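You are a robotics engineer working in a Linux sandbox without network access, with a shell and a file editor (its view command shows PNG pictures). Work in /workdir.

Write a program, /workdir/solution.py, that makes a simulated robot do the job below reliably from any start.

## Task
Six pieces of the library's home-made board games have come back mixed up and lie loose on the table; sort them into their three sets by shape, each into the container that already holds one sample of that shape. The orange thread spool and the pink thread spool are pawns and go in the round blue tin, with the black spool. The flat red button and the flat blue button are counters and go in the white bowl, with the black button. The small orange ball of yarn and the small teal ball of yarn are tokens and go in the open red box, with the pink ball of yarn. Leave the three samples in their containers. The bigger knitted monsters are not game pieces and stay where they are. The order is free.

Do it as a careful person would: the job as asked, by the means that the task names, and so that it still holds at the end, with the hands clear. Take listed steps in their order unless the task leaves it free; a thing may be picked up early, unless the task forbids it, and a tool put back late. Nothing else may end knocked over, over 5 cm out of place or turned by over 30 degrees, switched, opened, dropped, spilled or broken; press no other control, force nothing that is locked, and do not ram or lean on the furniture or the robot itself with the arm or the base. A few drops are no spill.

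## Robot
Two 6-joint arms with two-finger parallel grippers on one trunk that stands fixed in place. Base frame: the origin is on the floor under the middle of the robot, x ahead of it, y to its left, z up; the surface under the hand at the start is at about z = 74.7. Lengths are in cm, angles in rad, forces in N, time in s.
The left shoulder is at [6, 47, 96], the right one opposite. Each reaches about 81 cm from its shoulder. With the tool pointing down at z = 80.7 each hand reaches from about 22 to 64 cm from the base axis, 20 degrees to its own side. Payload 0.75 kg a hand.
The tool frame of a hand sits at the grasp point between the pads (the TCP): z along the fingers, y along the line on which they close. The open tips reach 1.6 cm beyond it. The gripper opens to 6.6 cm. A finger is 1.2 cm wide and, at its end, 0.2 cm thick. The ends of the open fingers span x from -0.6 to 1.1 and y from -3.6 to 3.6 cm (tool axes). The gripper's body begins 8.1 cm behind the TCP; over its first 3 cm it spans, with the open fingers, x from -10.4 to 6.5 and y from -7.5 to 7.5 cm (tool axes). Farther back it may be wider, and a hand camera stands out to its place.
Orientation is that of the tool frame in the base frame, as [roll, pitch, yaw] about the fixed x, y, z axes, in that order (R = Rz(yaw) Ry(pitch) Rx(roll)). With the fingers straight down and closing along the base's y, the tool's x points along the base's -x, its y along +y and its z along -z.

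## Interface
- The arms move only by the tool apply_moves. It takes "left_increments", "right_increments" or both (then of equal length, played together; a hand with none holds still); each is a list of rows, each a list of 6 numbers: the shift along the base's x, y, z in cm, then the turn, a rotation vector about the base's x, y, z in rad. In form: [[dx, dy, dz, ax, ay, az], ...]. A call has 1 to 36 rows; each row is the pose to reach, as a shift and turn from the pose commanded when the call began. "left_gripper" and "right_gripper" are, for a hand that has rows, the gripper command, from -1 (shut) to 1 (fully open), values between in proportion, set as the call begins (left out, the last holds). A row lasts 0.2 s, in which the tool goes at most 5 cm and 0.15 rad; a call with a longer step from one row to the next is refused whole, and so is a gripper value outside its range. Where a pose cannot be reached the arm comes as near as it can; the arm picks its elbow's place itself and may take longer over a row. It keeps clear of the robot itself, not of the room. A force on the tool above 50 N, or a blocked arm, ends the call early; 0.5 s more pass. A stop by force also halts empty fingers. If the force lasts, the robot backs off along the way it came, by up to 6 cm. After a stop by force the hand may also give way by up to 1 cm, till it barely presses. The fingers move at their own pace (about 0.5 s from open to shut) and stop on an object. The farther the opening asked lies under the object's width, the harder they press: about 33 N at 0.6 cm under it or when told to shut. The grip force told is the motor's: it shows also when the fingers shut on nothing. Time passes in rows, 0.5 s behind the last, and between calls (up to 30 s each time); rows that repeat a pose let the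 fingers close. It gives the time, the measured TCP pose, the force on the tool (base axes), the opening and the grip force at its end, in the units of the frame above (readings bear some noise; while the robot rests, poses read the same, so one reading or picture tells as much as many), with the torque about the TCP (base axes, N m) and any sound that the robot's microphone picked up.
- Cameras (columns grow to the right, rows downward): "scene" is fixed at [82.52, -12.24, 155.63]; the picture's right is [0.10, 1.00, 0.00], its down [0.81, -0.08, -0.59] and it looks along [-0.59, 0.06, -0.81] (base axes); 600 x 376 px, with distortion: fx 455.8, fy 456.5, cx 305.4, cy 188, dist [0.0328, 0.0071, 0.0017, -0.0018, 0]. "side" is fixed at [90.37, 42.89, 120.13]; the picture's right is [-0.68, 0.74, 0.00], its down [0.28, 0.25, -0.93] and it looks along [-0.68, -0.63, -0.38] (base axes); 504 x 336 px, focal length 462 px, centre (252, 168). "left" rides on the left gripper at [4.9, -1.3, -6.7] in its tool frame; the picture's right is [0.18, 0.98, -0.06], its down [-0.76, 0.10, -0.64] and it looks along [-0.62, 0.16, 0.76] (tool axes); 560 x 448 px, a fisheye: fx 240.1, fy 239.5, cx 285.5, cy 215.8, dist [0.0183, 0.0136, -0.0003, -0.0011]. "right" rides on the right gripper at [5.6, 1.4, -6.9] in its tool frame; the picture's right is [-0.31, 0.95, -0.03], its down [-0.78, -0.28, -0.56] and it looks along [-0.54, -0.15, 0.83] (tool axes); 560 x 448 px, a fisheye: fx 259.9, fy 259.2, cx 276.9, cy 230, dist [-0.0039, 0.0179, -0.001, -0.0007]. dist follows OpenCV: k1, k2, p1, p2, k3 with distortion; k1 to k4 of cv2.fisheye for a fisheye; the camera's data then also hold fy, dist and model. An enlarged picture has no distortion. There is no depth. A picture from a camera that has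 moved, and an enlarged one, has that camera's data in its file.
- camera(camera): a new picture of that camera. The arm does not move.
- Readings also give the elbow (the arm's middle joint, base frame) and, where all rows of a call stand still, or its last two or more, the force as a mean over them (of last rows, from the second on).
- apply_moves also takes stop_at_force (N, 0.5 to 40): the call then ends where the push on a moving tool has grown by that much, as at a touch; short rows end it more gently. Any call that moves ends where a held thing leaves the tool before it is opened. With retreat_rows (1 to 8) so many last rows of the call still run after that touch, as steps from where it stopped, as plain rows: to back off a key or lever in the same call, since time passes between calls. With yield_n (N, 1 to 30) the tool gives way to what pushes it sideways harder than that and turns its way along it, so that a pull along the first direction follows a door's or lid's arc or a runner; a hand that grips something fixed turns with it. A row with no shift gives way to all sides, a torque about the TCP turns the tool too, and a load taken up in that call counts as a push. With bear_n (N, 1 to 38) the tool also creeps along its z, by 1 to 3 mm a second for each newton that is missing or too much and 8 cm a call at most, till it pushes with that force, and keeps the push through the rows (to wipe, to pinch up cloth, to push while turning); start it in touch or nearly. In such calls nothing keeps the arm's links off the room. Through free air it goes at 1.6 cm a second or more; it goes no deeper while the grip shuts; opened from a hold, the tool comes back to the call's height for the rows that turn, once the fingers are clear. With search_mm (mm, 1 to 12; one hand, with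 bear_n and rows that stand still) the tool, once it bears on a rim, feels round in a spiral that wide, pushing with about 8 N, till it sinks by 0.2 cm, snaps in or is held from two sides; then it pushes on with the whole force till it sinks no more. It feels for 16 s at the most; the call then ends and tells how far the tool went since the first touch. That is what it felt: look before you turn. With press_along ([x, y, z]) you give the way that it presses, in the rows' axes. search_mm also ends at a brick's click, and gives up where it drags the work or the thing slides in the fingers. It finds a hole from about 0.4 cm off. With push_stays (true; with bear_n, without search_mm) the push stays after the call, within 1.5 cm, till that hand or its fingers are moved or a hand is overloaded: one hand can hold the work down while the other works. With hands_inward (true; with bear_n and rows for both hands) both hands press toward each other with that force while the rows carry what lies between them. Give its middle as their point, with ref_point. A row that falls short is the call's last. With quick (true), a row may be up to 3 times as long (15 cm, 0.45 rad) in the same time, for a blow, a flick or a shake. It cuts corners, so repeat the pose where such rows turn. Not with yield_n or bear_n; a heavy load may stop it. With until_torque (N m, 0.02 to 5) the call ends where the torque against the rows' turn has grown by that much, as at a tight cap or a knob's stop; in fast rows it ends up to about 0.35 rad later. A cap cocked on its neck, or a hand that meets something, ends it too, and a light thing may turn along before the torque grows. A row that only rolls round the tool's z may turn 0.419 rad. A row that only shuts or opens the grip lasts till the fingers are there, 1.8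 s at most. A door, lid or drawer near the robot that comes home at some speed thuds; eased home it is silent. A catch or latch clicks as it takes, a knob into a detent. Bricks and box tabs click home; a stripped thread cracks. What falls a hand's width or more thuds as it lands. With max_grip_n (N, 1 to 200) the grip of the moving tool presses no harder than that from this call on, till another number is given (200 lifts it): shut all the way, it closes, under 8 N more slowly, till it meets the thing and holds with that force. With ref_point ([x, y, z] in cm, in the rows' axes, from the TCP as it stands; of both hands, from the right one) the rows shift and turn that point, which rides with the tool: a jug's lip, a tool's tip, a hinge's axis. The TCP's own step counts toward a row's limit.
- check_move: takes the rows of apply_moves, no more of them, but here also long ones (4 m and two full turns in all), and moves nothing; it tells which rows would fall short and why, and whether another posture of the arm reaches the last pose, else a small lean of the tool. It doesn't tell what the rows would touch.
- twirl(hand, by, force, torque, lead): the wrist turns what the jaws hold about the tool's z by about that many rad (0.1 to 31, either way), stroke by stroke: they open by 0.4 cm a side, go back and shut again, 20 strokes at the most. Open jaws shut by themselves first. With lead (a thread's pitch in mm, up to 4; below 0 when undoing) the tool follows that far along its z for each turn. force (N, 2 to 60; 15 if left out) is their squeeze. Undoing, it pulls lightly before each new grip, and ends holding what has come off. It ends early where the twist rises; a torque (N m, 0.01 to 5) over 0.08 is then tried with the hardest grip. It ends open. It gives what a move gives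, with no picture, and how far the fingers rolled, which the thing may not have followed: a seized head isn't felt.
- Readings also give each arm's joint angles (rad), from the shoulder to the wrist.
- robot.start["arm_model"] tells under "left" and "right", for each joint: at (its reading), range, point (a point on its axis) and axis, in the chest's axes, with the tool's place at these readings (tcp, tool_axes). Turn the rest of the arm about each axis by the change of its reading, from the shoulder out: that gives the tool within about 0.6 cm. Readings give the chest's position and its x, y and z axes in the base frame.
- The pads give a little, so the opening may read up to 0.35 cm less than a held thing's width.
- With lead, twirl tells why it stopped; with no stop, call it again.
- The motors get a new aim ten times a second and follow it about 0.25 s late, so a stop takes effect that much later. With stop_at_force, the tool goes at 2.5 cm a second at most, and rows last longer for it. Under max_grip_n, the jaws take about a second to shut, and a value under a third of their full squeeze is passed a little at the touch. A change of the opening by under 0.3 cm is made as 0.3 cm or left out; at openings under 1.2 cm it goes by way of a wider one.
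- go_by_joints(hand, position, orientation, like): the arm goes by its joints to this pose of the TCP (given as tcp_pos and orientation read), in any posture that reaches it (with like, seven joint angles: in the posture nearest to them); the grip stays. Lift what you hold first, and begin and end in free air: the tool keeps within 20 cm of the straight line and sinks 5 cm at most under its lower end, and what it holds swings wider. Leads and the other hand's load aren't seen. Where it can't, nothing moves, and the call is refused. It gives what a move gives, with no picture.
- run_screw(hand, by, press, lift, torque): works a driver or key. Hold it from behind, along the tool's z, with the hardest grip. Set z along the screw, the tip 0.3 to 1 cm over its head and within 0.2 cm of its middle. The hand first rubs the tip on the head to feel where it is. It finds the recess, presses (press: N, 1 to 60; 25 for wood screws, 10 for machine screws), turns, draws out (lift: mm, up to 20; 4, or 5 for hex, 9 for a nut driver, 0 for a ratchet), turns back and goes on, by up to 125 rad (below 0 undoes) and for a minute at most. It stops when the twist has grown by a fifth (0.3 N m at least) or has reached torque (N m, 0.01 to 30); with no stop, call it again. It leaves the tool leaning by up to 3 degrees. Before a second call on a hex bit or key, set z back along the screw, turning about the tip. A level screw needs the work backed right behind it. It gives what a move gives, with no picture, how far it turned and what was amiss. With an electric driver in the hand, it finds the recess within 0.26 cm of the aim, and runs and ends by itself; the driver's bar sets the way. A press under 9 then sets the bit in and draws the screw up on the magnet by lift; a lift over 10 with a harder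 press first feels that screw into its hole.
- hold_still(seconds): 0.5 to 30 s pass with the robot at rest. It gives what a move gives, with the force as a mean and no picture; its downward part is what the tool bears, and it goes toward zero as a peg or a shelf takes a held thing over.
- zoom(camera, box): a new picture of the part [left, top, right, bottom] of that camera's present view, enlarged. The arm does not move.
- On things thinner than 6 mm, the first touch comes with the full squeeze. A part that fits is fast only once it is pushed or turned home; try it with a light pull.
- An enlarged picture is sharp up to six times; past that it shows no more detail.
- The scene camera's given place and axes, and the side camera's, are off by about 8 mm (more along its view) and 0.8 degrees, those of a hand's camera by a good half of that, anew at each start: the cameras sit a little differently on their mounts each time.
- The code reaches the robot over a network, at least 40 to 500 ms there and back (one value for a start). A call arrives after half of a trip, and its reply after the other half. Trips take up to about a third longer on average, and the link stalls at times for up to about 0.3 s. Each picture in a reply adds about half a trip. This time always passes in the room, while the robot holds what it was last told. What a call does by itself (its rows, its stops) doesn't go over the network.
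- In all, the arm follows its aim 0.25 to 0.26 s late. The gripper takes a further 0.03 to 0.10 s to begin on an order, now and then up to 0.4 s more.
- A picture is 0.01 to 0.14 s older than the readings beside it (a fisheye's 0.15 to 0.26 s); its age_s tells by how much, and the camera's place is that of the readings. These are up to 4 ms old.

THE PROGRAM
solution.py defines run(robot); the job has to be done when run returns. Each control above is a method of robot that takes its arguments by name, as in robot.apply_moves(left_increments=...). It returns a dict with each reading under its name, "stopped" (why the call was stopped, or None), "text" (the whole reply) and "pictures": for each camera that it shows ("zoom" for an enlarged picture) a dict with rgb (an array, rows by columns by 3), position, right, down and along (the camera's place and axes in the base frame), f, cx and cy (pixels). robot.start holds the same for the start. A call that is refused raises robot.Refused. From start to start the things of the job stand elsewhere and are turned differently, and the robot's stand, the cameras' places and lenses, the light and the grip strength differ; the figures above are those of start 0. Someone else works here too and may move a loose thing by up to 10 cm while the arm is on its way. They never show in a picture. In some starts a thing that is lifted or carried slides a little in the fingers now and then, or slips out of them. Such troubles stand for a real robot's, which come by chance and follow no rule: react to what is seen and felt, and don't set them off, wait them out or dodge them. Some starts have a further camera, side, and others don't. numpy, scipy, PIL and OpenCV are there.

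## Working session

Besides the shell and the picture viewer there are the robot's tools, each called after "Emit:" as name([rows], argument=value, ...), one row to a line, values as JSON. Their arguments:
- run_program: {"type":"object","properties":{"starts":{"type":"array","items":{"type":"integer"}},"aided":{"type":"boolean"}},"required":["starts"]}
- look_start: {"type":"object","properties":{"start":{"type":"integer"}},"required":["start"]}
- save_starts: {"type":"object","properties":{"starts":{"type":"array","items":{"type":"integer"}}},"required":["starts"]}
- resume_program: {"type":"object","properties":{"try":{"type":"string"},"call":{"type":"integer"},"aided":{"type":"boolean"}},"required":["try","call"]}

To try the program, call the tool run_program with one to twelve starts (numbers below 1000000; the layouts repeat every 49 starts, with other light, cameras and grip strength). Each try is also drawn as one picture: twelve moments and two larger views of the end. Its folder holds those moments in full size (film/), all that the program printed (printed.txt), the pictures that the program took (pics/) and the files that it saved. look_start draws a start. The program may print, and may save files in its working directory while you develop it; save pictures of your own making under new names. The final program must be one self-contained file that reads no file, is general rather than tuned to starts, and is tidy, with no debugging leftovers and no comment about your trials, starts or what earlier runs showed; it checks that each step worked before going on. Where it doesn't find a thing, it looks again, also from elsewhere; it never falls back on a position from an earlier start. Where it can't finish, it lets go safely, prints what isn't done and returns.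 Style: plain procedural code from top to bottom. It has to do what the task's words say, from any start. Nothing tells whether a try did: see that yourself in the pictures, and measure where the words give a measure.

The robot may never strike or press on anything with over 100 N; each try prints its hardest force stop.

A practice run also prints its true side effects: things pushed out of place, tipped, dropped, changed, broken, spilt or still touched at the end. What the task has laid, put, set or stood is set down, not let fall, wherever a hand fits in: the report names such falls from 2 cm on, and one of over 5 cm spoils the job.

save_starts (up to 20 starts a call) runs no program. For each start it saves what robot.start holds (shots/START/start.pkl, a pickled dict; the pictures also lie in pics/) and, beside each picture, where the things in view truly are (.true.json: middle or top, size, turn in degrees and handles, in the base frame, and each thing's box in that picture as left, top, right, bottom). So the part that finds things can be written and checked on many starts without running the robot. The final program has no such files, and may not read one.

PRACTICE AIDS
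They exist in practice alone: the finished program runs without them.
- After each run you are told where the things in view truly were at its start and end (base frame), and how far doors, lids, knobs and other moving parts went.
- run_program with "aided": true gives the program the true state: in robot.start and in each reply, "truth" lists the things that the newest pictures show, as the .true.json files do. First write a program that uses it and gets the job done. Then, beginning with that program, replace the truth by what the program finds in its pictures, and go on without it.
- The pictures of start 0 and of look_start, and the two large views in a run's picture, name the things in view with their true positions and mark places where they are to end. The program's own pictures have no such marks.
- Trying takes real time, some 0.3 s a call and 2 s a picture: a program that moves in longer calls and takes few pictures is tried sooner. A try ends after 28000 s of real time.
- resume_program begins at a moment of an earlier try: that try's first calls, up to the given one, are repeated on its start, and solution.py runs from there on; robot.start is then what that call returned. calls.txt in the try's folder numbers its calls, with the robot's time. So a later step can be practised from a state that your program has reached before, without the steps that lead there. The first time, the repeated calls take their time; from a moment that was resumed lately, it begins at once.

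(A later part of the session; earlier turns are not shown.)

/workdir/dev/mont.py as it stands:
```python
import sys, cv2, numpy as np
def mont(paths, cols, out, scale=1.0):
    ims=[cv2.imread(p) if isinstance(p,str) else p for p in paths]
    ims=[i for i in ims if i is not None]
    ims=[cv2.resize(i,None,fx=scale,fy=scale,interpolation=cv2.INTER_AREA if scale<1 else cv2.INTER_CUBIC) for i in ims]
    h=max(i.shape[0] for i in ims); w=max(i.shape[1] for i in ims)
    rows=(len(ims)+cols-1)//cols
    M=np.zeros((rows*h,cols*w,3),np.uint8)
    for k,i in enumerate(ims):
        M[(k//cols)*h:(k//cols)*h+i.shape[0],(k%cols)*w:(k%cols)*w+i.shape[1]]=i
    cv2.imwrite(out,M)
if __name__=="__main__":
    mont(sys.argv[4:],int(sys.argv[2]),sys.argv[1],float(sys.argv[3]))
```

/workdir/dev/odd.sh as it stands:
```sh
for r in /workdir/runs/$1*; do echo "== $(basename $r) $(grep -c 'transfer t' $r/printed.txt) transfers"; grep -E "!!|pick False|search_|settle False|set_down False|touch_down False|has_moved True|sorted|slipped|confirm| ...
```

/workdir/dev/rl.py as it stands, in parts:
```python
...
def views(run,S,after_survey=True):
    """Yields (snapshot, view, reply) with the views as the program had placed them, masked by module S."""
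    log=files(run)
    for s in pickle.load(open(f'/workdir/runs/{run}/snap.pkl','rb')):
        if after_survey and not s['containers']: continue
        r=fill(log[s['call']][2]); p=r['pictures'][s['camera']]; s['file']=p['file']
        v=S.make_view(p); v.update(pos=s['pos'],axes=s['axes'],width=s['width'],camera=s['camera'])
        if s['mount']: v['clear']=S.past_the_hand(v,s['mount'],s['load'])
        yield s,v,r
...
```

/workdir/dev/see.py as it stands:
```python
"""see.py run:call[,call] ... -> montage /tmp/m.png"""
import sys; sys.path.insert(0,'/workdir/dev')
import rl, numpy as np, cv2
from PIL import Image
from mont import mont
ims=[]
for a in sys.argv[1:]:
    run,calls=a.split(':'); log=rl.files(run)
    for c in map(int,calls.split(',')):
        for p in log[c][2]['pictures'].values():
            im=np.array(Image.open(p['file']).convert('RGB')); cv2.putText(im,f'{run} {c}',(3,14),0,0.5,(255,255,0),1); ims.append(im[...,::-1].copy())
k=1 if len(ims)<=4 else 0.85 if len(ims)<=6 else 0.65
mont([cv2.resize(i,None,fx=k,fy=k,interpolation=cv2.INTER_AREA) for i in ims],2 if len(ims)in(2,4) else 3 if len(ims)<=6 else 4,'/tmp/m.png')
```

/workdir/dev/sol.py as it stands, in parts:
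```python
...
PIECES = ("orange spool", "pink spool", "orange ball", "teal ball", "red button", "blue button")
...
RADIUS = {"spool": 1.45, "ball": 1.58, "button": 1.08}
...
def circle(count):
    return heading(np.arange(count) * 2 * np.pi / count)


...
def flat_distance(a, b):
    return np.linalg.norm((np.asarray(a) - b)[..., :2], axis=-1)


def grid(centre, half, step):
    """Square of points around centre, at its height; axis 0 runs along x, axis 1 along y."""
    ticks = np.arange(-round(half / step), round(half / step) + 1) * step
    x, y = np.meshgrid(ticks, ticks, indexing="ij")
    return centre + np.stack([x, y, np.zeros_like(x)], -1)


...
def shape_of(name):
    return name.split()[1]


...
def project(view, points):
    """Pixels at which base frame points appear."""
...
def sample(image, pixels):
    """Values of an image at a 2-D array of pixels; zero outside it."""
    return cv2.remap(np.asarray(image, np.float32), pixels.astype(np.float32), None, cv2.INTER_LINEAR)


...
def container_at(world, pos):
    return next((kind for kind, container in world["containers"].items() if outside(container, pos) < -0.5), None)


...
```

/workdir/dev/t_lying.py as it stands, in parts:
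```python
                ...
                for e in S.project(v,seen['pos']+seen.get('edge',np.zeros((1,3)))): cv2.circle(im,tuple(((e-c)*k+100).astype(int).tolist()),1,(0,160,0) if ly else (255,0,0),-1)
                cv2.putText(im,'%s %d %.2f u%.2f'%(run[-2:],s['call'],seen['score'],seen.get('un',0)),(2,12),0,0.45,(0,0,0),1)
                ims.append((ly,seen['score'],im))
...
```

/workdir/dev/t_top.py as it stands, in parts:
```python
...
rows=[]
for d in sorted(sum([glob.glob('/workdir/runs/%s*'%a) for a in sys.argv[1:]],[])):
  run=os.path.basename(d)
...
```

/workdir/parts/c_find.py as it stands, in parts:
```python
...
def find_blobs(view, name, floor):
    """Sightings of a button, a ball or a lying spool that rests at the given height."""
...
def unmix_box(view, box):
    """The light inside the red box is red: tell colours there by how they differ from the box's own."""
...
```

Emit:
run_program(starts=[115,20,21,22,23,24])

```text
start 115: the program ran to its end; ended at 385 s after 260 calls; force stops 0; side effects: none; picture: runs/013_start115/film.png
truly, at the start (base frame, cm): thread spool middle [35.1, 16.3, 77.5], turned -68.0 degrees; biscuit tin middle [50.8, 24.1, 79.0], turned -88.0 degrees; thread spool middle [35.9, 0.0, 77.5], turned 152.0 degrees; button middle [40.1, -16.0, 75.5], turned 8.0 degrees; bead bowl middle [53.4, 6.2, 77.5], turned -88.0 degrees; button middle [35.4, 24.0, 75.5], turned -1.0 degrees; yarn oddment middle [39.7, -5.8, 76.8]; gift box middle [52.0, -10.9, 80.0], turned -88.0 degrees; yarn oddment middle [41.5, 11.5, 76.8]; thread spool middle [50.8, 24.1, 77.8], turned -88.0 degrees; yarn oddment middle [52.0, -10.9, 77.0]; button middle [53.4, 6.2, 76.3], turned -88.0 degrees; row counter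 button middle [63.7, 36.2, 77.7], slid to -0.0 (shut 0.0, open 0.4)
truly, at the end (base frame, cm): thread spool middle [47.3, 26.1, 77.8], turned -52.0 degrees; biscuit tin middle [50.8, 24.1, 79.0], turned -88.0 degrees; thread spool middle [53.9, 22.5, 77.8], turned 178.0 degrees; button middle [53.2, 6.3, 77.0], turned -2.0 degrees; bead bowl middle [53.4, 6.2, 77.5], turned -88.0 degrees; button middle [53.5, 6.2, 76.6], turned -19.0 degrees; yarn oddment middle [55.2, -10.8, 77.0]; gift box middle [52.0, -10.9, 80.0], turned -88.0 degrees; yarn oddment middle [51.9, -7.2, 77.0]; knitted eye middle [58.1, -50.0, 76.7], turned -48.0 degrees; thread spool middle [50.8, 24.1, 77.8], turned -88.0 degrees; knitted eye middle [61.2, -47.2, 76.8], turned 102.0 degrees; knitted eye middle [60.6, -52.8, 76.7], turned 2.0 degrees; eye tray middle [62.2, -51.4, 76.0], turned -48.0 degrees; knitted eye middle [63.8, -50.0, 76.7], turned 152.0 degrees; knitted eye middle [63.2, -55.7, 76.8], turned 52.0 degrees
truly, parts that move: row counter button slides from 0 (shut) to 4 (open) mm: -0 at the start, -0 to -0 on the way, -0 at the end; knitting mill crank turns from 0 (shut) to 360 (open) degrees: 0 at the start, 0 to 0 on the way, 0 at the end; needle ring turns from 0 (shut) to 360 (open) degrees: 0 at the start, 0 to 0 on the way, 0 at the end

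start 20: the program ran to its end; ended at 371 s after 195 calls; force stops 0; side effects: none; picture: runs/013_start20/film.png
truly, at the start (base frame, cm): thread spool middle [36.8, 27.7, 77.6], turned -175.0 degrees; biscuit tin middle [50.3, 17.9, 79.0], turned -92.0 degrees; thread spool middle [33.2, -1.8, 77.6], turned 102.0 degrees; button middle [39.0, -22.0, 75.7], turned 108.0 degrees; bead bowl middle [51.8, -0.1, 77.7], turned -92.0 degrees; button middle [34.9, 8.4, 75.7], turned 157.0 degrees; yarn oddment middle [33.2, -14.1, 76.9]; gift box middle [49.3, -17.1, 80.4], turned -92.0 degrees; yarn oddment middle [40.4, 2.9, 76.9]; thread spool middle [50.3, 17.9, 78.0], turned -92.0 degrees; yarn oddment middle [49.3, -17.1, 77.1]; button middle [51.8, -0.1, 76.4], turned -92.0 degrees; row counter button middle [60.9, 26.4, 77.9], slid to -0.0 (shut 0.0, open 0.4); row counter middle [61.4, 25.6, 76.6], turned -150.0 degrees; eyeless monster topper middle [58.3, -29.3, 77.1], turned -90.0 degrees; three-eyed monster topper middle [63.9, -16.2, 77.6], turned -108.0 degrees
truly, at the end (base frame, cm): thread spool middle [54.1, 15.8, 78.0], turned -122.0 degrees; biscuit tin middle [50.3, 17.9, 79.0], turned -92.0 degrees; thread spool middle [47.7, 14.2, 78.0], turned 45.0 degrees; button middle [52.0, -0.1, 76.8], turned 151.0 degrees; bead bowl middle [51.8, -0.1, 77.7], turned -92.0 degrees; button middle [51.2, -1.6, 76.9], turned 161.0 degrees; yarn oddment middle [53.1, -17.5, 77.2]; gift box middle [49.3, -17.1, 80.4], turned -92.0 degrees; yarn oddment middle [49.2, -13.6, 77.2]; knitted eye middle [56.0, -54.8, 76.9], turned -91.0 degrees; knitted eye middle [55.9, -58.7, 76.9], turned -41.0 degrees; knitting mill crank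 middle [69.5, 42.5, 92.3], turned to 0.0 degrees (shut 0.0, open 360.0); knitted eye middle [55.8, -62.6, 76.9], turned 9.0 degrees; knitted eye middle [59.8, -54.8, 77.0], turned 59.0 degrees; eye tray middle [57.8, -58.7, 76.2], turned -91.0 degrees; needle ring middle [69.8, 53.9, 90.6], turned to 0.0 degrees (shut 0.0, open 360.0)
truly, parts that move: row counter button slides from 0 (shut) to 4 (open) mm: -0 at the start, -0 to -0 on the way, -0 at the end; knitting mill crank turns from 0 (shut) to 360 (open) degrees: 0 at the start, 0 to 0 on the way, 0 at the end; needle ring turns from 0 (shut) to 360 (open) degrees: 0 at the start, 0 to 0 on the way, 0 at the end; counter reset button slides from 0 (shut) to 4 (open) mm: -0 at the start, -0 to -0 on the way, -0 at the end

start 21: the program ran to its end; ended at 402 s after 273 calls; force stops 0; side effects: none; picture: runs/013_start21/film.png
truly, at the start (base frame, cm): thread spool middle [34.4, -4.0, 77.7], turned -122.0 degrees; biscuit tin middle [50.0, 11.4, 78.5], turned -93.0 degrees; thread spool middle [36.8, -16.9, 77.7], turned 31.0 degrees; button middle [32.3, -18.5, 75.5], turned 14.0 degrees; bead bowl middle [51.1, -6.7, 77.6], turned -93.0 degrees; button middle [38.1, 10.8, 75.5], turned 131.0 degrees; yarn oddment middle [42.1, -8.2, 76.8]; gift box middle [48.2, -23.5, 79.9], turned -93.0 degrees; yarn oddment middle [40.9, -0.4, 76.8]; yarn oddment middle [48.2, -23.5, 77.0]; thread spool middle [50.0, 11.4, 78.0], turned -93.0 degrees; button middle [51.1, -6.7, 76.3], turned -93.0 degrees; three-eyed monster topper middle [59.9, -26.5, 77.4], turned -42.0 degrees; eyeless monster topper middle [61.9, -39.5, 76.9], turned -145.0 degrees; shaggy monster topper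 middle [71.9, -25.3, 77.7], turned -84.0 degrees
truly, at the end (base frame, cm): thread spool middle [52.6, 8.8, 78.0], turned -167.0 degrees; biscuit tin middle [50.0, 11.4, 78.5], turned -93.0 degrees; thread spool middle [52.6, 14.5, 78.0], turned -178.0 degrees; button middle [51.3, -6.4, 76.7], turned 34.0 degrees; bead bowl middle [51.1, -6.7, 77.6], turned -93.0 degrees; button middle [51.1, -6.7, 77.0], turned 67.0 degrees; yarn oddment middle [51.9, -23.7, 77.0]; gift box middle [48.2, -23.5, 79.9], turned -93.0 degrees; yarn oddment middle [48.1, -19.9, 77.0]; knitted square middle [58.9, -50.6, 75.7], its own corners [[55.2, -45.1, 75.8], [55.4, -55.1, 75.6], [62.3, -56.0, 75.6], [62.1, -46.0, 75.7]], 100% lying open; knitted eye middle [56.8, -60.2, 76.7], turned -93.0 degrees; yarn oddment middle [48.2, -23.5, 77.0]; knitted eye middle [56.6, -64.5, 76.7], turned -43.0 degrees; eyeless monster topper middle [61.9, -39.5, 76.9], turned -145.0 degrees; knitted eye middle [60.7, -60.4, 76.8], turned 57.0 degrees; eye tray middle [58.5, -64.6, 76.0], turned -93.0 degrees
truly, parts that move: knitting mill crank turns from 0 (shut) to 360 (open) degrees: 0 at the start, 0 to 0 on the way, 0 at the end; needle ring turns from 0 (shut) to 360 (open) degrees: 0 at the start, 0 to 0 on the way, 0 at the end; row counter button slides from 0 (shut) to 4 (open) mm: -0 at the start, -0 to -0 on the way, -0 at the end; counter reset button slides from 0 (shut) to 4 (open) mm: -0 at the start, -0 to -0 on the way, -0 at the end

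start 22: the program ran to its end; ended at 410 s after 226 calls; force stops 0; side effects: none; picture: runs/013_start22/film.png
truly, at the start (base frame, cm): thread spool middle [32.1, 9.2, 76.7], turned -44.0 degrees; biscuit tin middle [47.4, 12.4, 78.0], turned -94.0 degrees; thread spool middle [34.9, -15.3, 76.7], turned -95.0 degrees; button middle [33.8, -26.9, 74.7], turned -99.0 degrees; bead bowl middle [48.2, -5.7, 76.6], turned -94.0 degrees; button middle [32.5, 4.2, 74.7], turned 44.0 degrees; yarn oddment middle [29.8, -13.5, 75.9]; gift box middle [44.9, -22.5, 79.4], turned -94.0 degrees; yarn oddment middle [39.2, 1.8, 75.9]; yarn oddment middle [44.9, -22.5, 76.1]; thread spool middle [47.4, 12.4, 77.1], turned -94.0 degrees; button middle [48.2, -5.7, 75.4], turned -94.0 degrees; three-eyed monster topper middle [59.5, -23.1, 76.6], turned -76.0 degrees; eyeless monster topper middle [56.0, -34.1, 76.1], turned -63.0 degrees
truly, at the end (base frame, cm): thread spool middle [50.3, 9.6, 77.1], turned -34.0 degrees; biscuit tin middle [47.4, 12.4, 78.0], turned -94.0 degrees; thread spool middle [50.4, 15.8, 77.1], turned 79.0 degrees; button middle [48.3, -5.6, 75.8], turned -58.0 degrees; bead bowl middle [48.2, -5.7, 76.6], turned -94.0 degrees; button middle [48.4, -5.4, 76.1], turned 26.0 degrees; yarn oddment middle [48.3, -22.8, 76.2]; gift box middle [44.9, -22.5, 79.4], turned -94.0 degrees; yarn oddment middle [45.0, -19.0, 76.2]; counter reset button middle [60.7, 45.9, 90.8], slid to -0.0 (shut 0.0, open 0.4); knitted eye middle [49.6, -61.6, 75.9], turned -120.0 degrees; knitted eye middle [47.6, -65.1, 75.9], turned -70.0 degrees; knitted square middle [55.2, -49.7, 74.8], its own corners [[51.6, -44.2, 74.9], [51.6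, -54.2, 74.8], [58.4, -55.2, 74.8], [58.5, -45.2, 74.8]], 100% lying open; knitted eye middle [45.7, -68.5, 75.9], turned -20.0 degrees; knitted eye middle [52.9, -63.5, 75.9], turned 30.0 degrees; eyeless monster topper middle [56.0, -34.1, 76.1], turned -63.0 degrees
truly, parts that move: needle ring turns from 0 (shut) to 360 (open) degrees: 0 at the start, 0 to 0 on the way, 0 at the end; knitting mill crank turns from 0 (shut) to 360 (open) degrees: 0 at the start, 0 to 0 on the way, 0 at the end; row counter button slides from 0 (shut) to 4 (open) mm: -0 at the start, -0 to -0 on the way, -0 at the end; counter reset button slides from 0 (shut) to 4 (open) mm: -0 at the start, -0 to -0 on the way, -0 at the end

start 23: the program ran to its end; ended at 419 s after 211 calls; force stops 0; side effects: none; picture: runs/013_start23/film.png
truly, at the start (base frame, cm): thread spool middle [39.0, 22.8, 76.7], turned 123.0 degrees; biscuit tin middle [52.8, 14.5, 77.7], turned -94.0 degrees; thread spool middle [37.9, -9.0, 76.7], turned 101.0 degrees; button middle [38.4, -27.3, 74.7], turned 173.0 degrees; bead bowl middle [53.4, -3.6, 76.6], turned -94.0 degrees; button middle [38.6, -4.7, 74.7], turned -4.0 degrees; yarn oddment middle [35.6, 0.7, 75.9]; gift box middle [50.2, -20.4, 79.0], turned -94.0 degrees; yarn oddment middle [43.5, 4.1, 75.9]; thread spool middle [52.8, 14.5, 77.0], turned -94.0 degrees; yarn oddment middle [50.2, -20.4, 76.1]; button middle [53.4, -3.6, 75.4], turned -94.0 degrees; row counter button middle [64.5, 19.0, 76.9], slid to -0.0 (shut 0.0, open 0.4); row counter middle [65.3, 19.6, 75.6], turned -55.0 degrees; three-eyed monster topper middle [61.6, -26.8, 76.6], turned -109.0 degrees
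truly, at the end (base frame, cm): thread spool middle [56.1, 12.9, 77.0], turned -172.0 degrees; biscuit tin middle [52.7, 14.5, 77.7], turned -94.0 degrees; thread spool middle [50.5, 11.1, 77.0], turned 42.0 degrees; button middle [53.2, -3.6, 75.8], turned -171.0 degrees; bead bowl middle [53.4, -3.6, 76.6], turned -94.0 degrees; button middle [53.4, -3.9, 76.1], turned -10.0 degrees; yarn oddment middle [53.8, -21.0, 76.1]; gift box middle [50.2, -20.4, 79.0], turned -94.0 degrees; yarn oddment middle [49.6, -17.0, 76.2]; knitted eye middle [51.5, -62.0, 75.8], turned -58.0 degrees; knitted eye middle [54.8, -60.0, 75.9], turned 92.0 degrees; eyeless monster topper middle [59.7, -38.0, 76.0], turned -91.0 degrees; knitted eye middle [53.6, -65.4, 75.9], turned -8.0 degrees; knitted square middle [60.3, -47.7, 74.8], its own corners [[56.7, -42.1, 74.9], [56.7, -52.2, 74.7], [63.6, -53.2, 74.7], [63.6, -43.2, 74.8]], 100% lying open; knitted eye middle [56.9, -63.4, 75.9], turned 142.0 degrees; eye tray middle [55.3, -64.4, 75.1], turned -58.0 degrees
truly, parts that move: row counter button slides from 0 (shut) to 4 (open) mm: -0 at the start, -0 to -0 on the way, -0 at the end; knitting mill crank turns from 0 (shut) to 360 (open) degrees: 0 at the start, 0 to 0 on the way, 0 at the end; needle ring turns from 0 (shut) to 360 (open) degrees: 0 at the start, 0 to 0 on the way, 0 at the end; counter reset button slides from 0 (shut) to 4 (open) mm: -0 at the start, -0 to -0 on the way, -0 at the end

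start 24: the program ran to its end; ended at 393 s after 237 calls; force stops 0; side effects: none; picture: runs/013_start24/film.png
truly, at the start (base frame, cm): thread spool middle [35.6, 17.4, 77.0], turned 153.0 degrees; biscuit tin middle [50.8, 16.9, 78.7], turned -87.0 degrees; thread spool middle [42.8, -17.3, 77.0], turned -85.0 degrees; button middle [43.6, -22.6, 75.2], turned -48.0 degrees; bead bowl middle [53.9, -0.9, 77.2], turned -87.0 degrees; button middle [45.0, 3.5, 75.2], turned 77.0 degrees; yarn oddment middle [41.1, -11.5, 76.5]; gift box middle [52.9, -18.0, 79.5], turned -87.0 degrees; yarn oddment middle [39.8, 9.8, 76.5]; thread spool middle [50.8, 16.9, 77.4], turned -87.0 degrees; yarn oddment middle [52.9, -18.0, 76.7]; button middle [53.9, -0.9, 76.0], turned -87.0 degrees
truly, at the end (base frame, cm): thread spool middle [54.6, 14.9, 77.4], turned 167.0 degrees; biscuit tin middle [50.8, 16.9, 78.7], turned -87.0 degrees; thread spool middle [48.3, 13.1, 77.4], turned -93.0 degrees; button middle [54.3, 0.4, 76.3], turned 2.0 degrees; bead bowl middle [53.8, -0.8, 77.2], turned -86.0 degrees; button middle [54.2, -2.4, 76.2], turned 78.0 degrees; yarn oddment middle [56.1, -18.2, 76.7]; gift box middle [52.9, -18.0, 79.5], turned -87.0 degrees; yarn oddment middle [52.5, -14.3, 76.7]; knitting mill crank middle [67.9, 43.1, 91.8], turned to 0.0 degrees (shut 0.0, open 360.0); needle ring middle [67.2, 54.4, 90.2], turned to 0.0 degrees (shut 0.0, open 360.0); knitted eye middle [65.4, -53.5, 76.4], turned -87.0 degrees; eyeless monster topper middle [64.4, -32.7, 76.6], turned -128.0 degrees; knitted eye middle [65.6, -57.8, 76.5], turned -37.0 degrees; knitted square middle [66.5, -43.7, 75.3], its own corners [[62.2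, -38.6, 75.5], [63.5, -48.6, 75.3], [70.5, -48.7, 75.3], [69.2, -38.8, 75.3]], 100% lying open; yarn oddment middle [52.8, -18.0, 76.7]
truly, parts that move: counter reset button slides from 0 (shut) to 4 (open) mm: -0 at the start, -0 to -0 on the way, -0 at the end; knitting mill crank turns from 0 (shut) to 360 (open) degrees: 0 at the start, 0 to 0 on the way, 0 at the end; needle ring turns from 0 (shut) to 360 (open) degrees: 0 at the start, 0 to 0 on the way, 0 at the end; row counter button slides from 0 (shut) to 4 (open) mm: -0 at the start, -0 to -0 on the way, -0 at the end
```

```bash
cd /workdir && sh dev/odd.sh 013; python3 dev/see.py 013_start24:$(grep note_pieces runs/013_start24/printed.txt | tail -1 | awk '{print substr($1,2)}') 013_start20:$(grep note_pieces runs/013_start20/printed.txt | tail -1 | awk '{print substr($1,2)}')
```

```text
== 013_start115 8 transfers
All six pieces are sorted.
== 013_start20 6 transfers
All six pieces are sorted.
== 013_start21 9 transfers
  #50 has_moved True orange spool [35.68 -0.71 78.01] 0.91 None
  #50 pick False width 5.30 at [34.77 -3.95 81.61]
All six pieces are sorted.
== 013_start22 7 transfers
All six pieces are sorted.
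== 013_start23 6 transfers
#127 search_piece orange ball [ 53.14 -20.87  76.09]
  #130 search_piece True
All six pieces are sorted.
== 013_start24 7 transfers
#202 search_piece red button [54.15 -0.8  76.81]
  #205 search_piece True
All six pieces are sorted.
```

View /tmp/m.png

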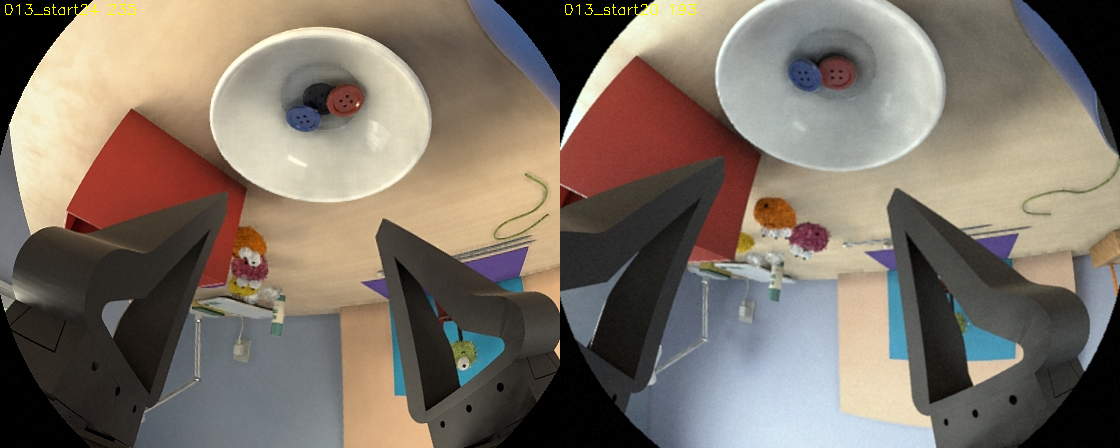

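```bash
cd /workdir && python3 dev/see.py 013_start23:127 013_start24:202; cat > /tmp/t.py <<'E'
import sys; sys.path.insert(0,'/workdir/dev')
import rl, sol as S, numpy as np, cv2
np.set_printoptions(precision=2,suppress=True,linewidth=220)
ms=[]
for run,c,name,fl in (('013_start23',127,'orange ball',0.2),('013_start24',202,'red button',0.75)):
  for s,v,r in rl.views(run,S):
    if s['call']!=c: continue
    S.unmix_box(v,s['containers']['box']); p=s['pieces'][name]['pos']
    print(p,[(x['pos'],x['score']) for x in S.find_blobs(v,name,s['table']+fl)])
    px=S.project(v,p+0.7*S.circle(6)[None]); print([S.sample(v[k],px) for k in ('hue','saturation','value')])
    ms.append(cv2.cvtColor(v[name.split()[0]].astype(np.uint8)*255,cv2.COLOR_GRAY2BGR)[:220])
cv2.imwrite('/tmp/m.png',np.vstack([cv2.imread('/tmp/m.png')[:260],np.hstack(ms)]))
E
python3 /tmp/t.py
```

```text
[ 53.14 -20.87  76.09] [(array([ 53.2 , -21.31,  76.09]), np.float32(0.3875163)), (array([ 62.72, -26.74,  76.09]), np.float32(0.32997233)), (array([ 64.77, -32.61,  76.09]), np.float32(0.5936581))]
[array([[ 8.47, 14.18, 16.87,  9.99,  9.49, 17.98]], dtype=float32), array([[0.99, 0.98, 0.94, 0.98, 0.99, 0.97]], dtype=float32), array([[0.2 , 0.32, 0.37, 0.24, 0.18, 0.32]], dtype=float32)]
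[54.15 -0.8  76.81] [(array([54.61, -0.31, 76.21]), np.float32(0.497819))]
[array([[-4.64, -4.74, -3.94,  1.35,  1.68, -2.75]], dtype=float32), array([[0.46, 0.45, 0.51, 0.5 , 0.35, 0.43]], dtype=float32), array([[0.48, 0.49, 0.48, 0.31, 0.23, 0.43]], dtype=float32)]
```

View /tmp/m.png

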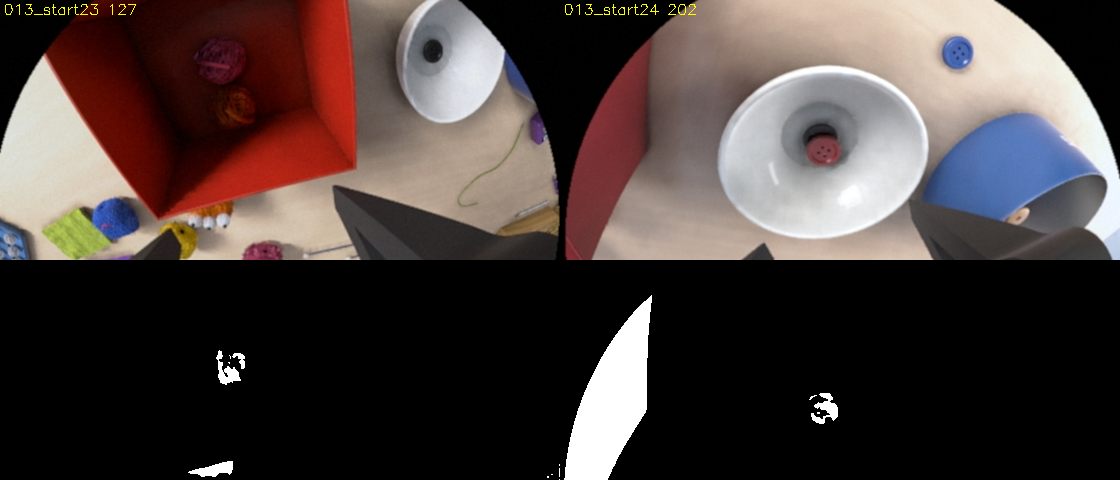

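```bash
cd /workdir && cat > dev/t_col.py <<'E'
"""Colour statistics of pieces in close views."""
import sys,glob,os; sys.path.insert(0,'/workdir/dev')
import rl, sol as S, numpy as np, cv2
from mont import mont
np.set_printoptions(precision=2,suppress=True,linewidth=220)
rows=[]
for d in sorted(sum([glob.glob('/workdir/runs/%s*'%a) for a in sys.argv[1:]],[])):
  run=os.path.basename(d)
  if not os.path.exists(d+'/snap.pkl'): continue
  txt=open(d+'/printed.txt').read()
  for s,v,r in rl.views(run,S):
    if not s['mount'] or s['held']: continue
    for name in S.PIECES[2:]:
        if name not in s['pieces']: continue
        p=s['pieces'][name]['pos']
        if S.flat_distance(p,s['hand'][0])>2 or S.container_at(s,p) or '#%d note_pieces %s'%(s['call'],name) not in txt or '#%d has_moved True'%s['call'] in txt: continue
        R=S.RADIUS[S.shape_of(name)]; px=S.project(v,p+0.6*R*S.circle(16)[None]); po=S.project(v,p+1.35*R*S.circle(16)[None])
        sc=max([x['score'] for x in S.find_blobs(v,name,s['table']) if S.flat_distance(x['pos'],p)<1],default=0)
        im=(S.sample(v['rgb'],S.project(v,S.grid(p,2,0.028)))[...,::-1]*255).astype(np.uint8).copy(); cv2.putText(im,'%s %d %.2f'%(run[9:],s['call'],sc),(2,12),0,0.45,(255,0,0),1)
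        rows.append((name,np.array([sc]+[np.median(S.sample(v[k],q)) for q in (px,po) for k in ('hue','saturation','value')]),im))
ims=[]
for name in S.PIECES[2:]:
    R=[r for r in rows if r[0]==name]; A=np.array([r[1] for r in R]); print(name,len(A),'score, hsv, table hsv'); print(np.percentile(A,[0,5,50,95,100],axis=0))
    ims+=[R[i][2] for i in np.argsort(A[:,0])[:5]]
mont(ims,10,'/tmp/m.png')
E
python3 dev/t_col.py 008 009 010 011 012 013
```

```text
orange ball 80 score, hsv, table hsv
[[ 0.87 19.56  0.68  0.44 20.83  0.18  0.49]
 [ 0.93 20.85  0.69  0.52 23.71  0.21  0.5 ]
 [ 0.98 24.72  0.8   0.67 28.    0.25  0.76]
 [ 1.   28.85  0.87  0.89 35.62  0.3   0.96]
 [ 1.   29.47  0.9   0.97 70.77  0.35  1.01]]
teal ball 103 score, hsv, table hsv
[[  0.92 167.45   0.58   0.29  26.35   0.08   0.5 ]
 [  0.96 171.07   0.61   0.33  27.58   0.17   0.57]
 [  0.98 178.12   0.66   0.47  31.42   0.22   0.78]
 [  1.   185.71   0.76   0.61  49.45   0.27   0.96]
 [  1.   188.59   0.81   0.73 117.7    0.29   1.03]]
red button 167 score, hsv, table hsv
[[  0.88  -8.21   0.59   0.4   24.2    0.08   0.59]
 [  0.96  -5.2    0.72   0.49  25.26   0.15   0.71]
 [  1.     2.59   0.82   0.64  29.52   0.23   0.88]
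 [  1.     8.58   0.89   0.82  56.5    0.28   0.99]
 [  1.     9.87   0.98   0.94 107.51   0.33   1.04]]
blue button 132 score, hsv, table hsv
[[  0.85 214.17   0.54   0.35  20.09   0.09   0.59]
 [  0.93 216.9    0.63   0.43  25.98   0.14   0.7 ]
 [  0.99 220.     0.71   0.58  30.81   0.21   0.86]
 [  1.   223.45   0.81   0.74  39.9    0.25   0.99]
 [  1.   225.56   0.82   0.83  98.62   0.29   1.06]]
```

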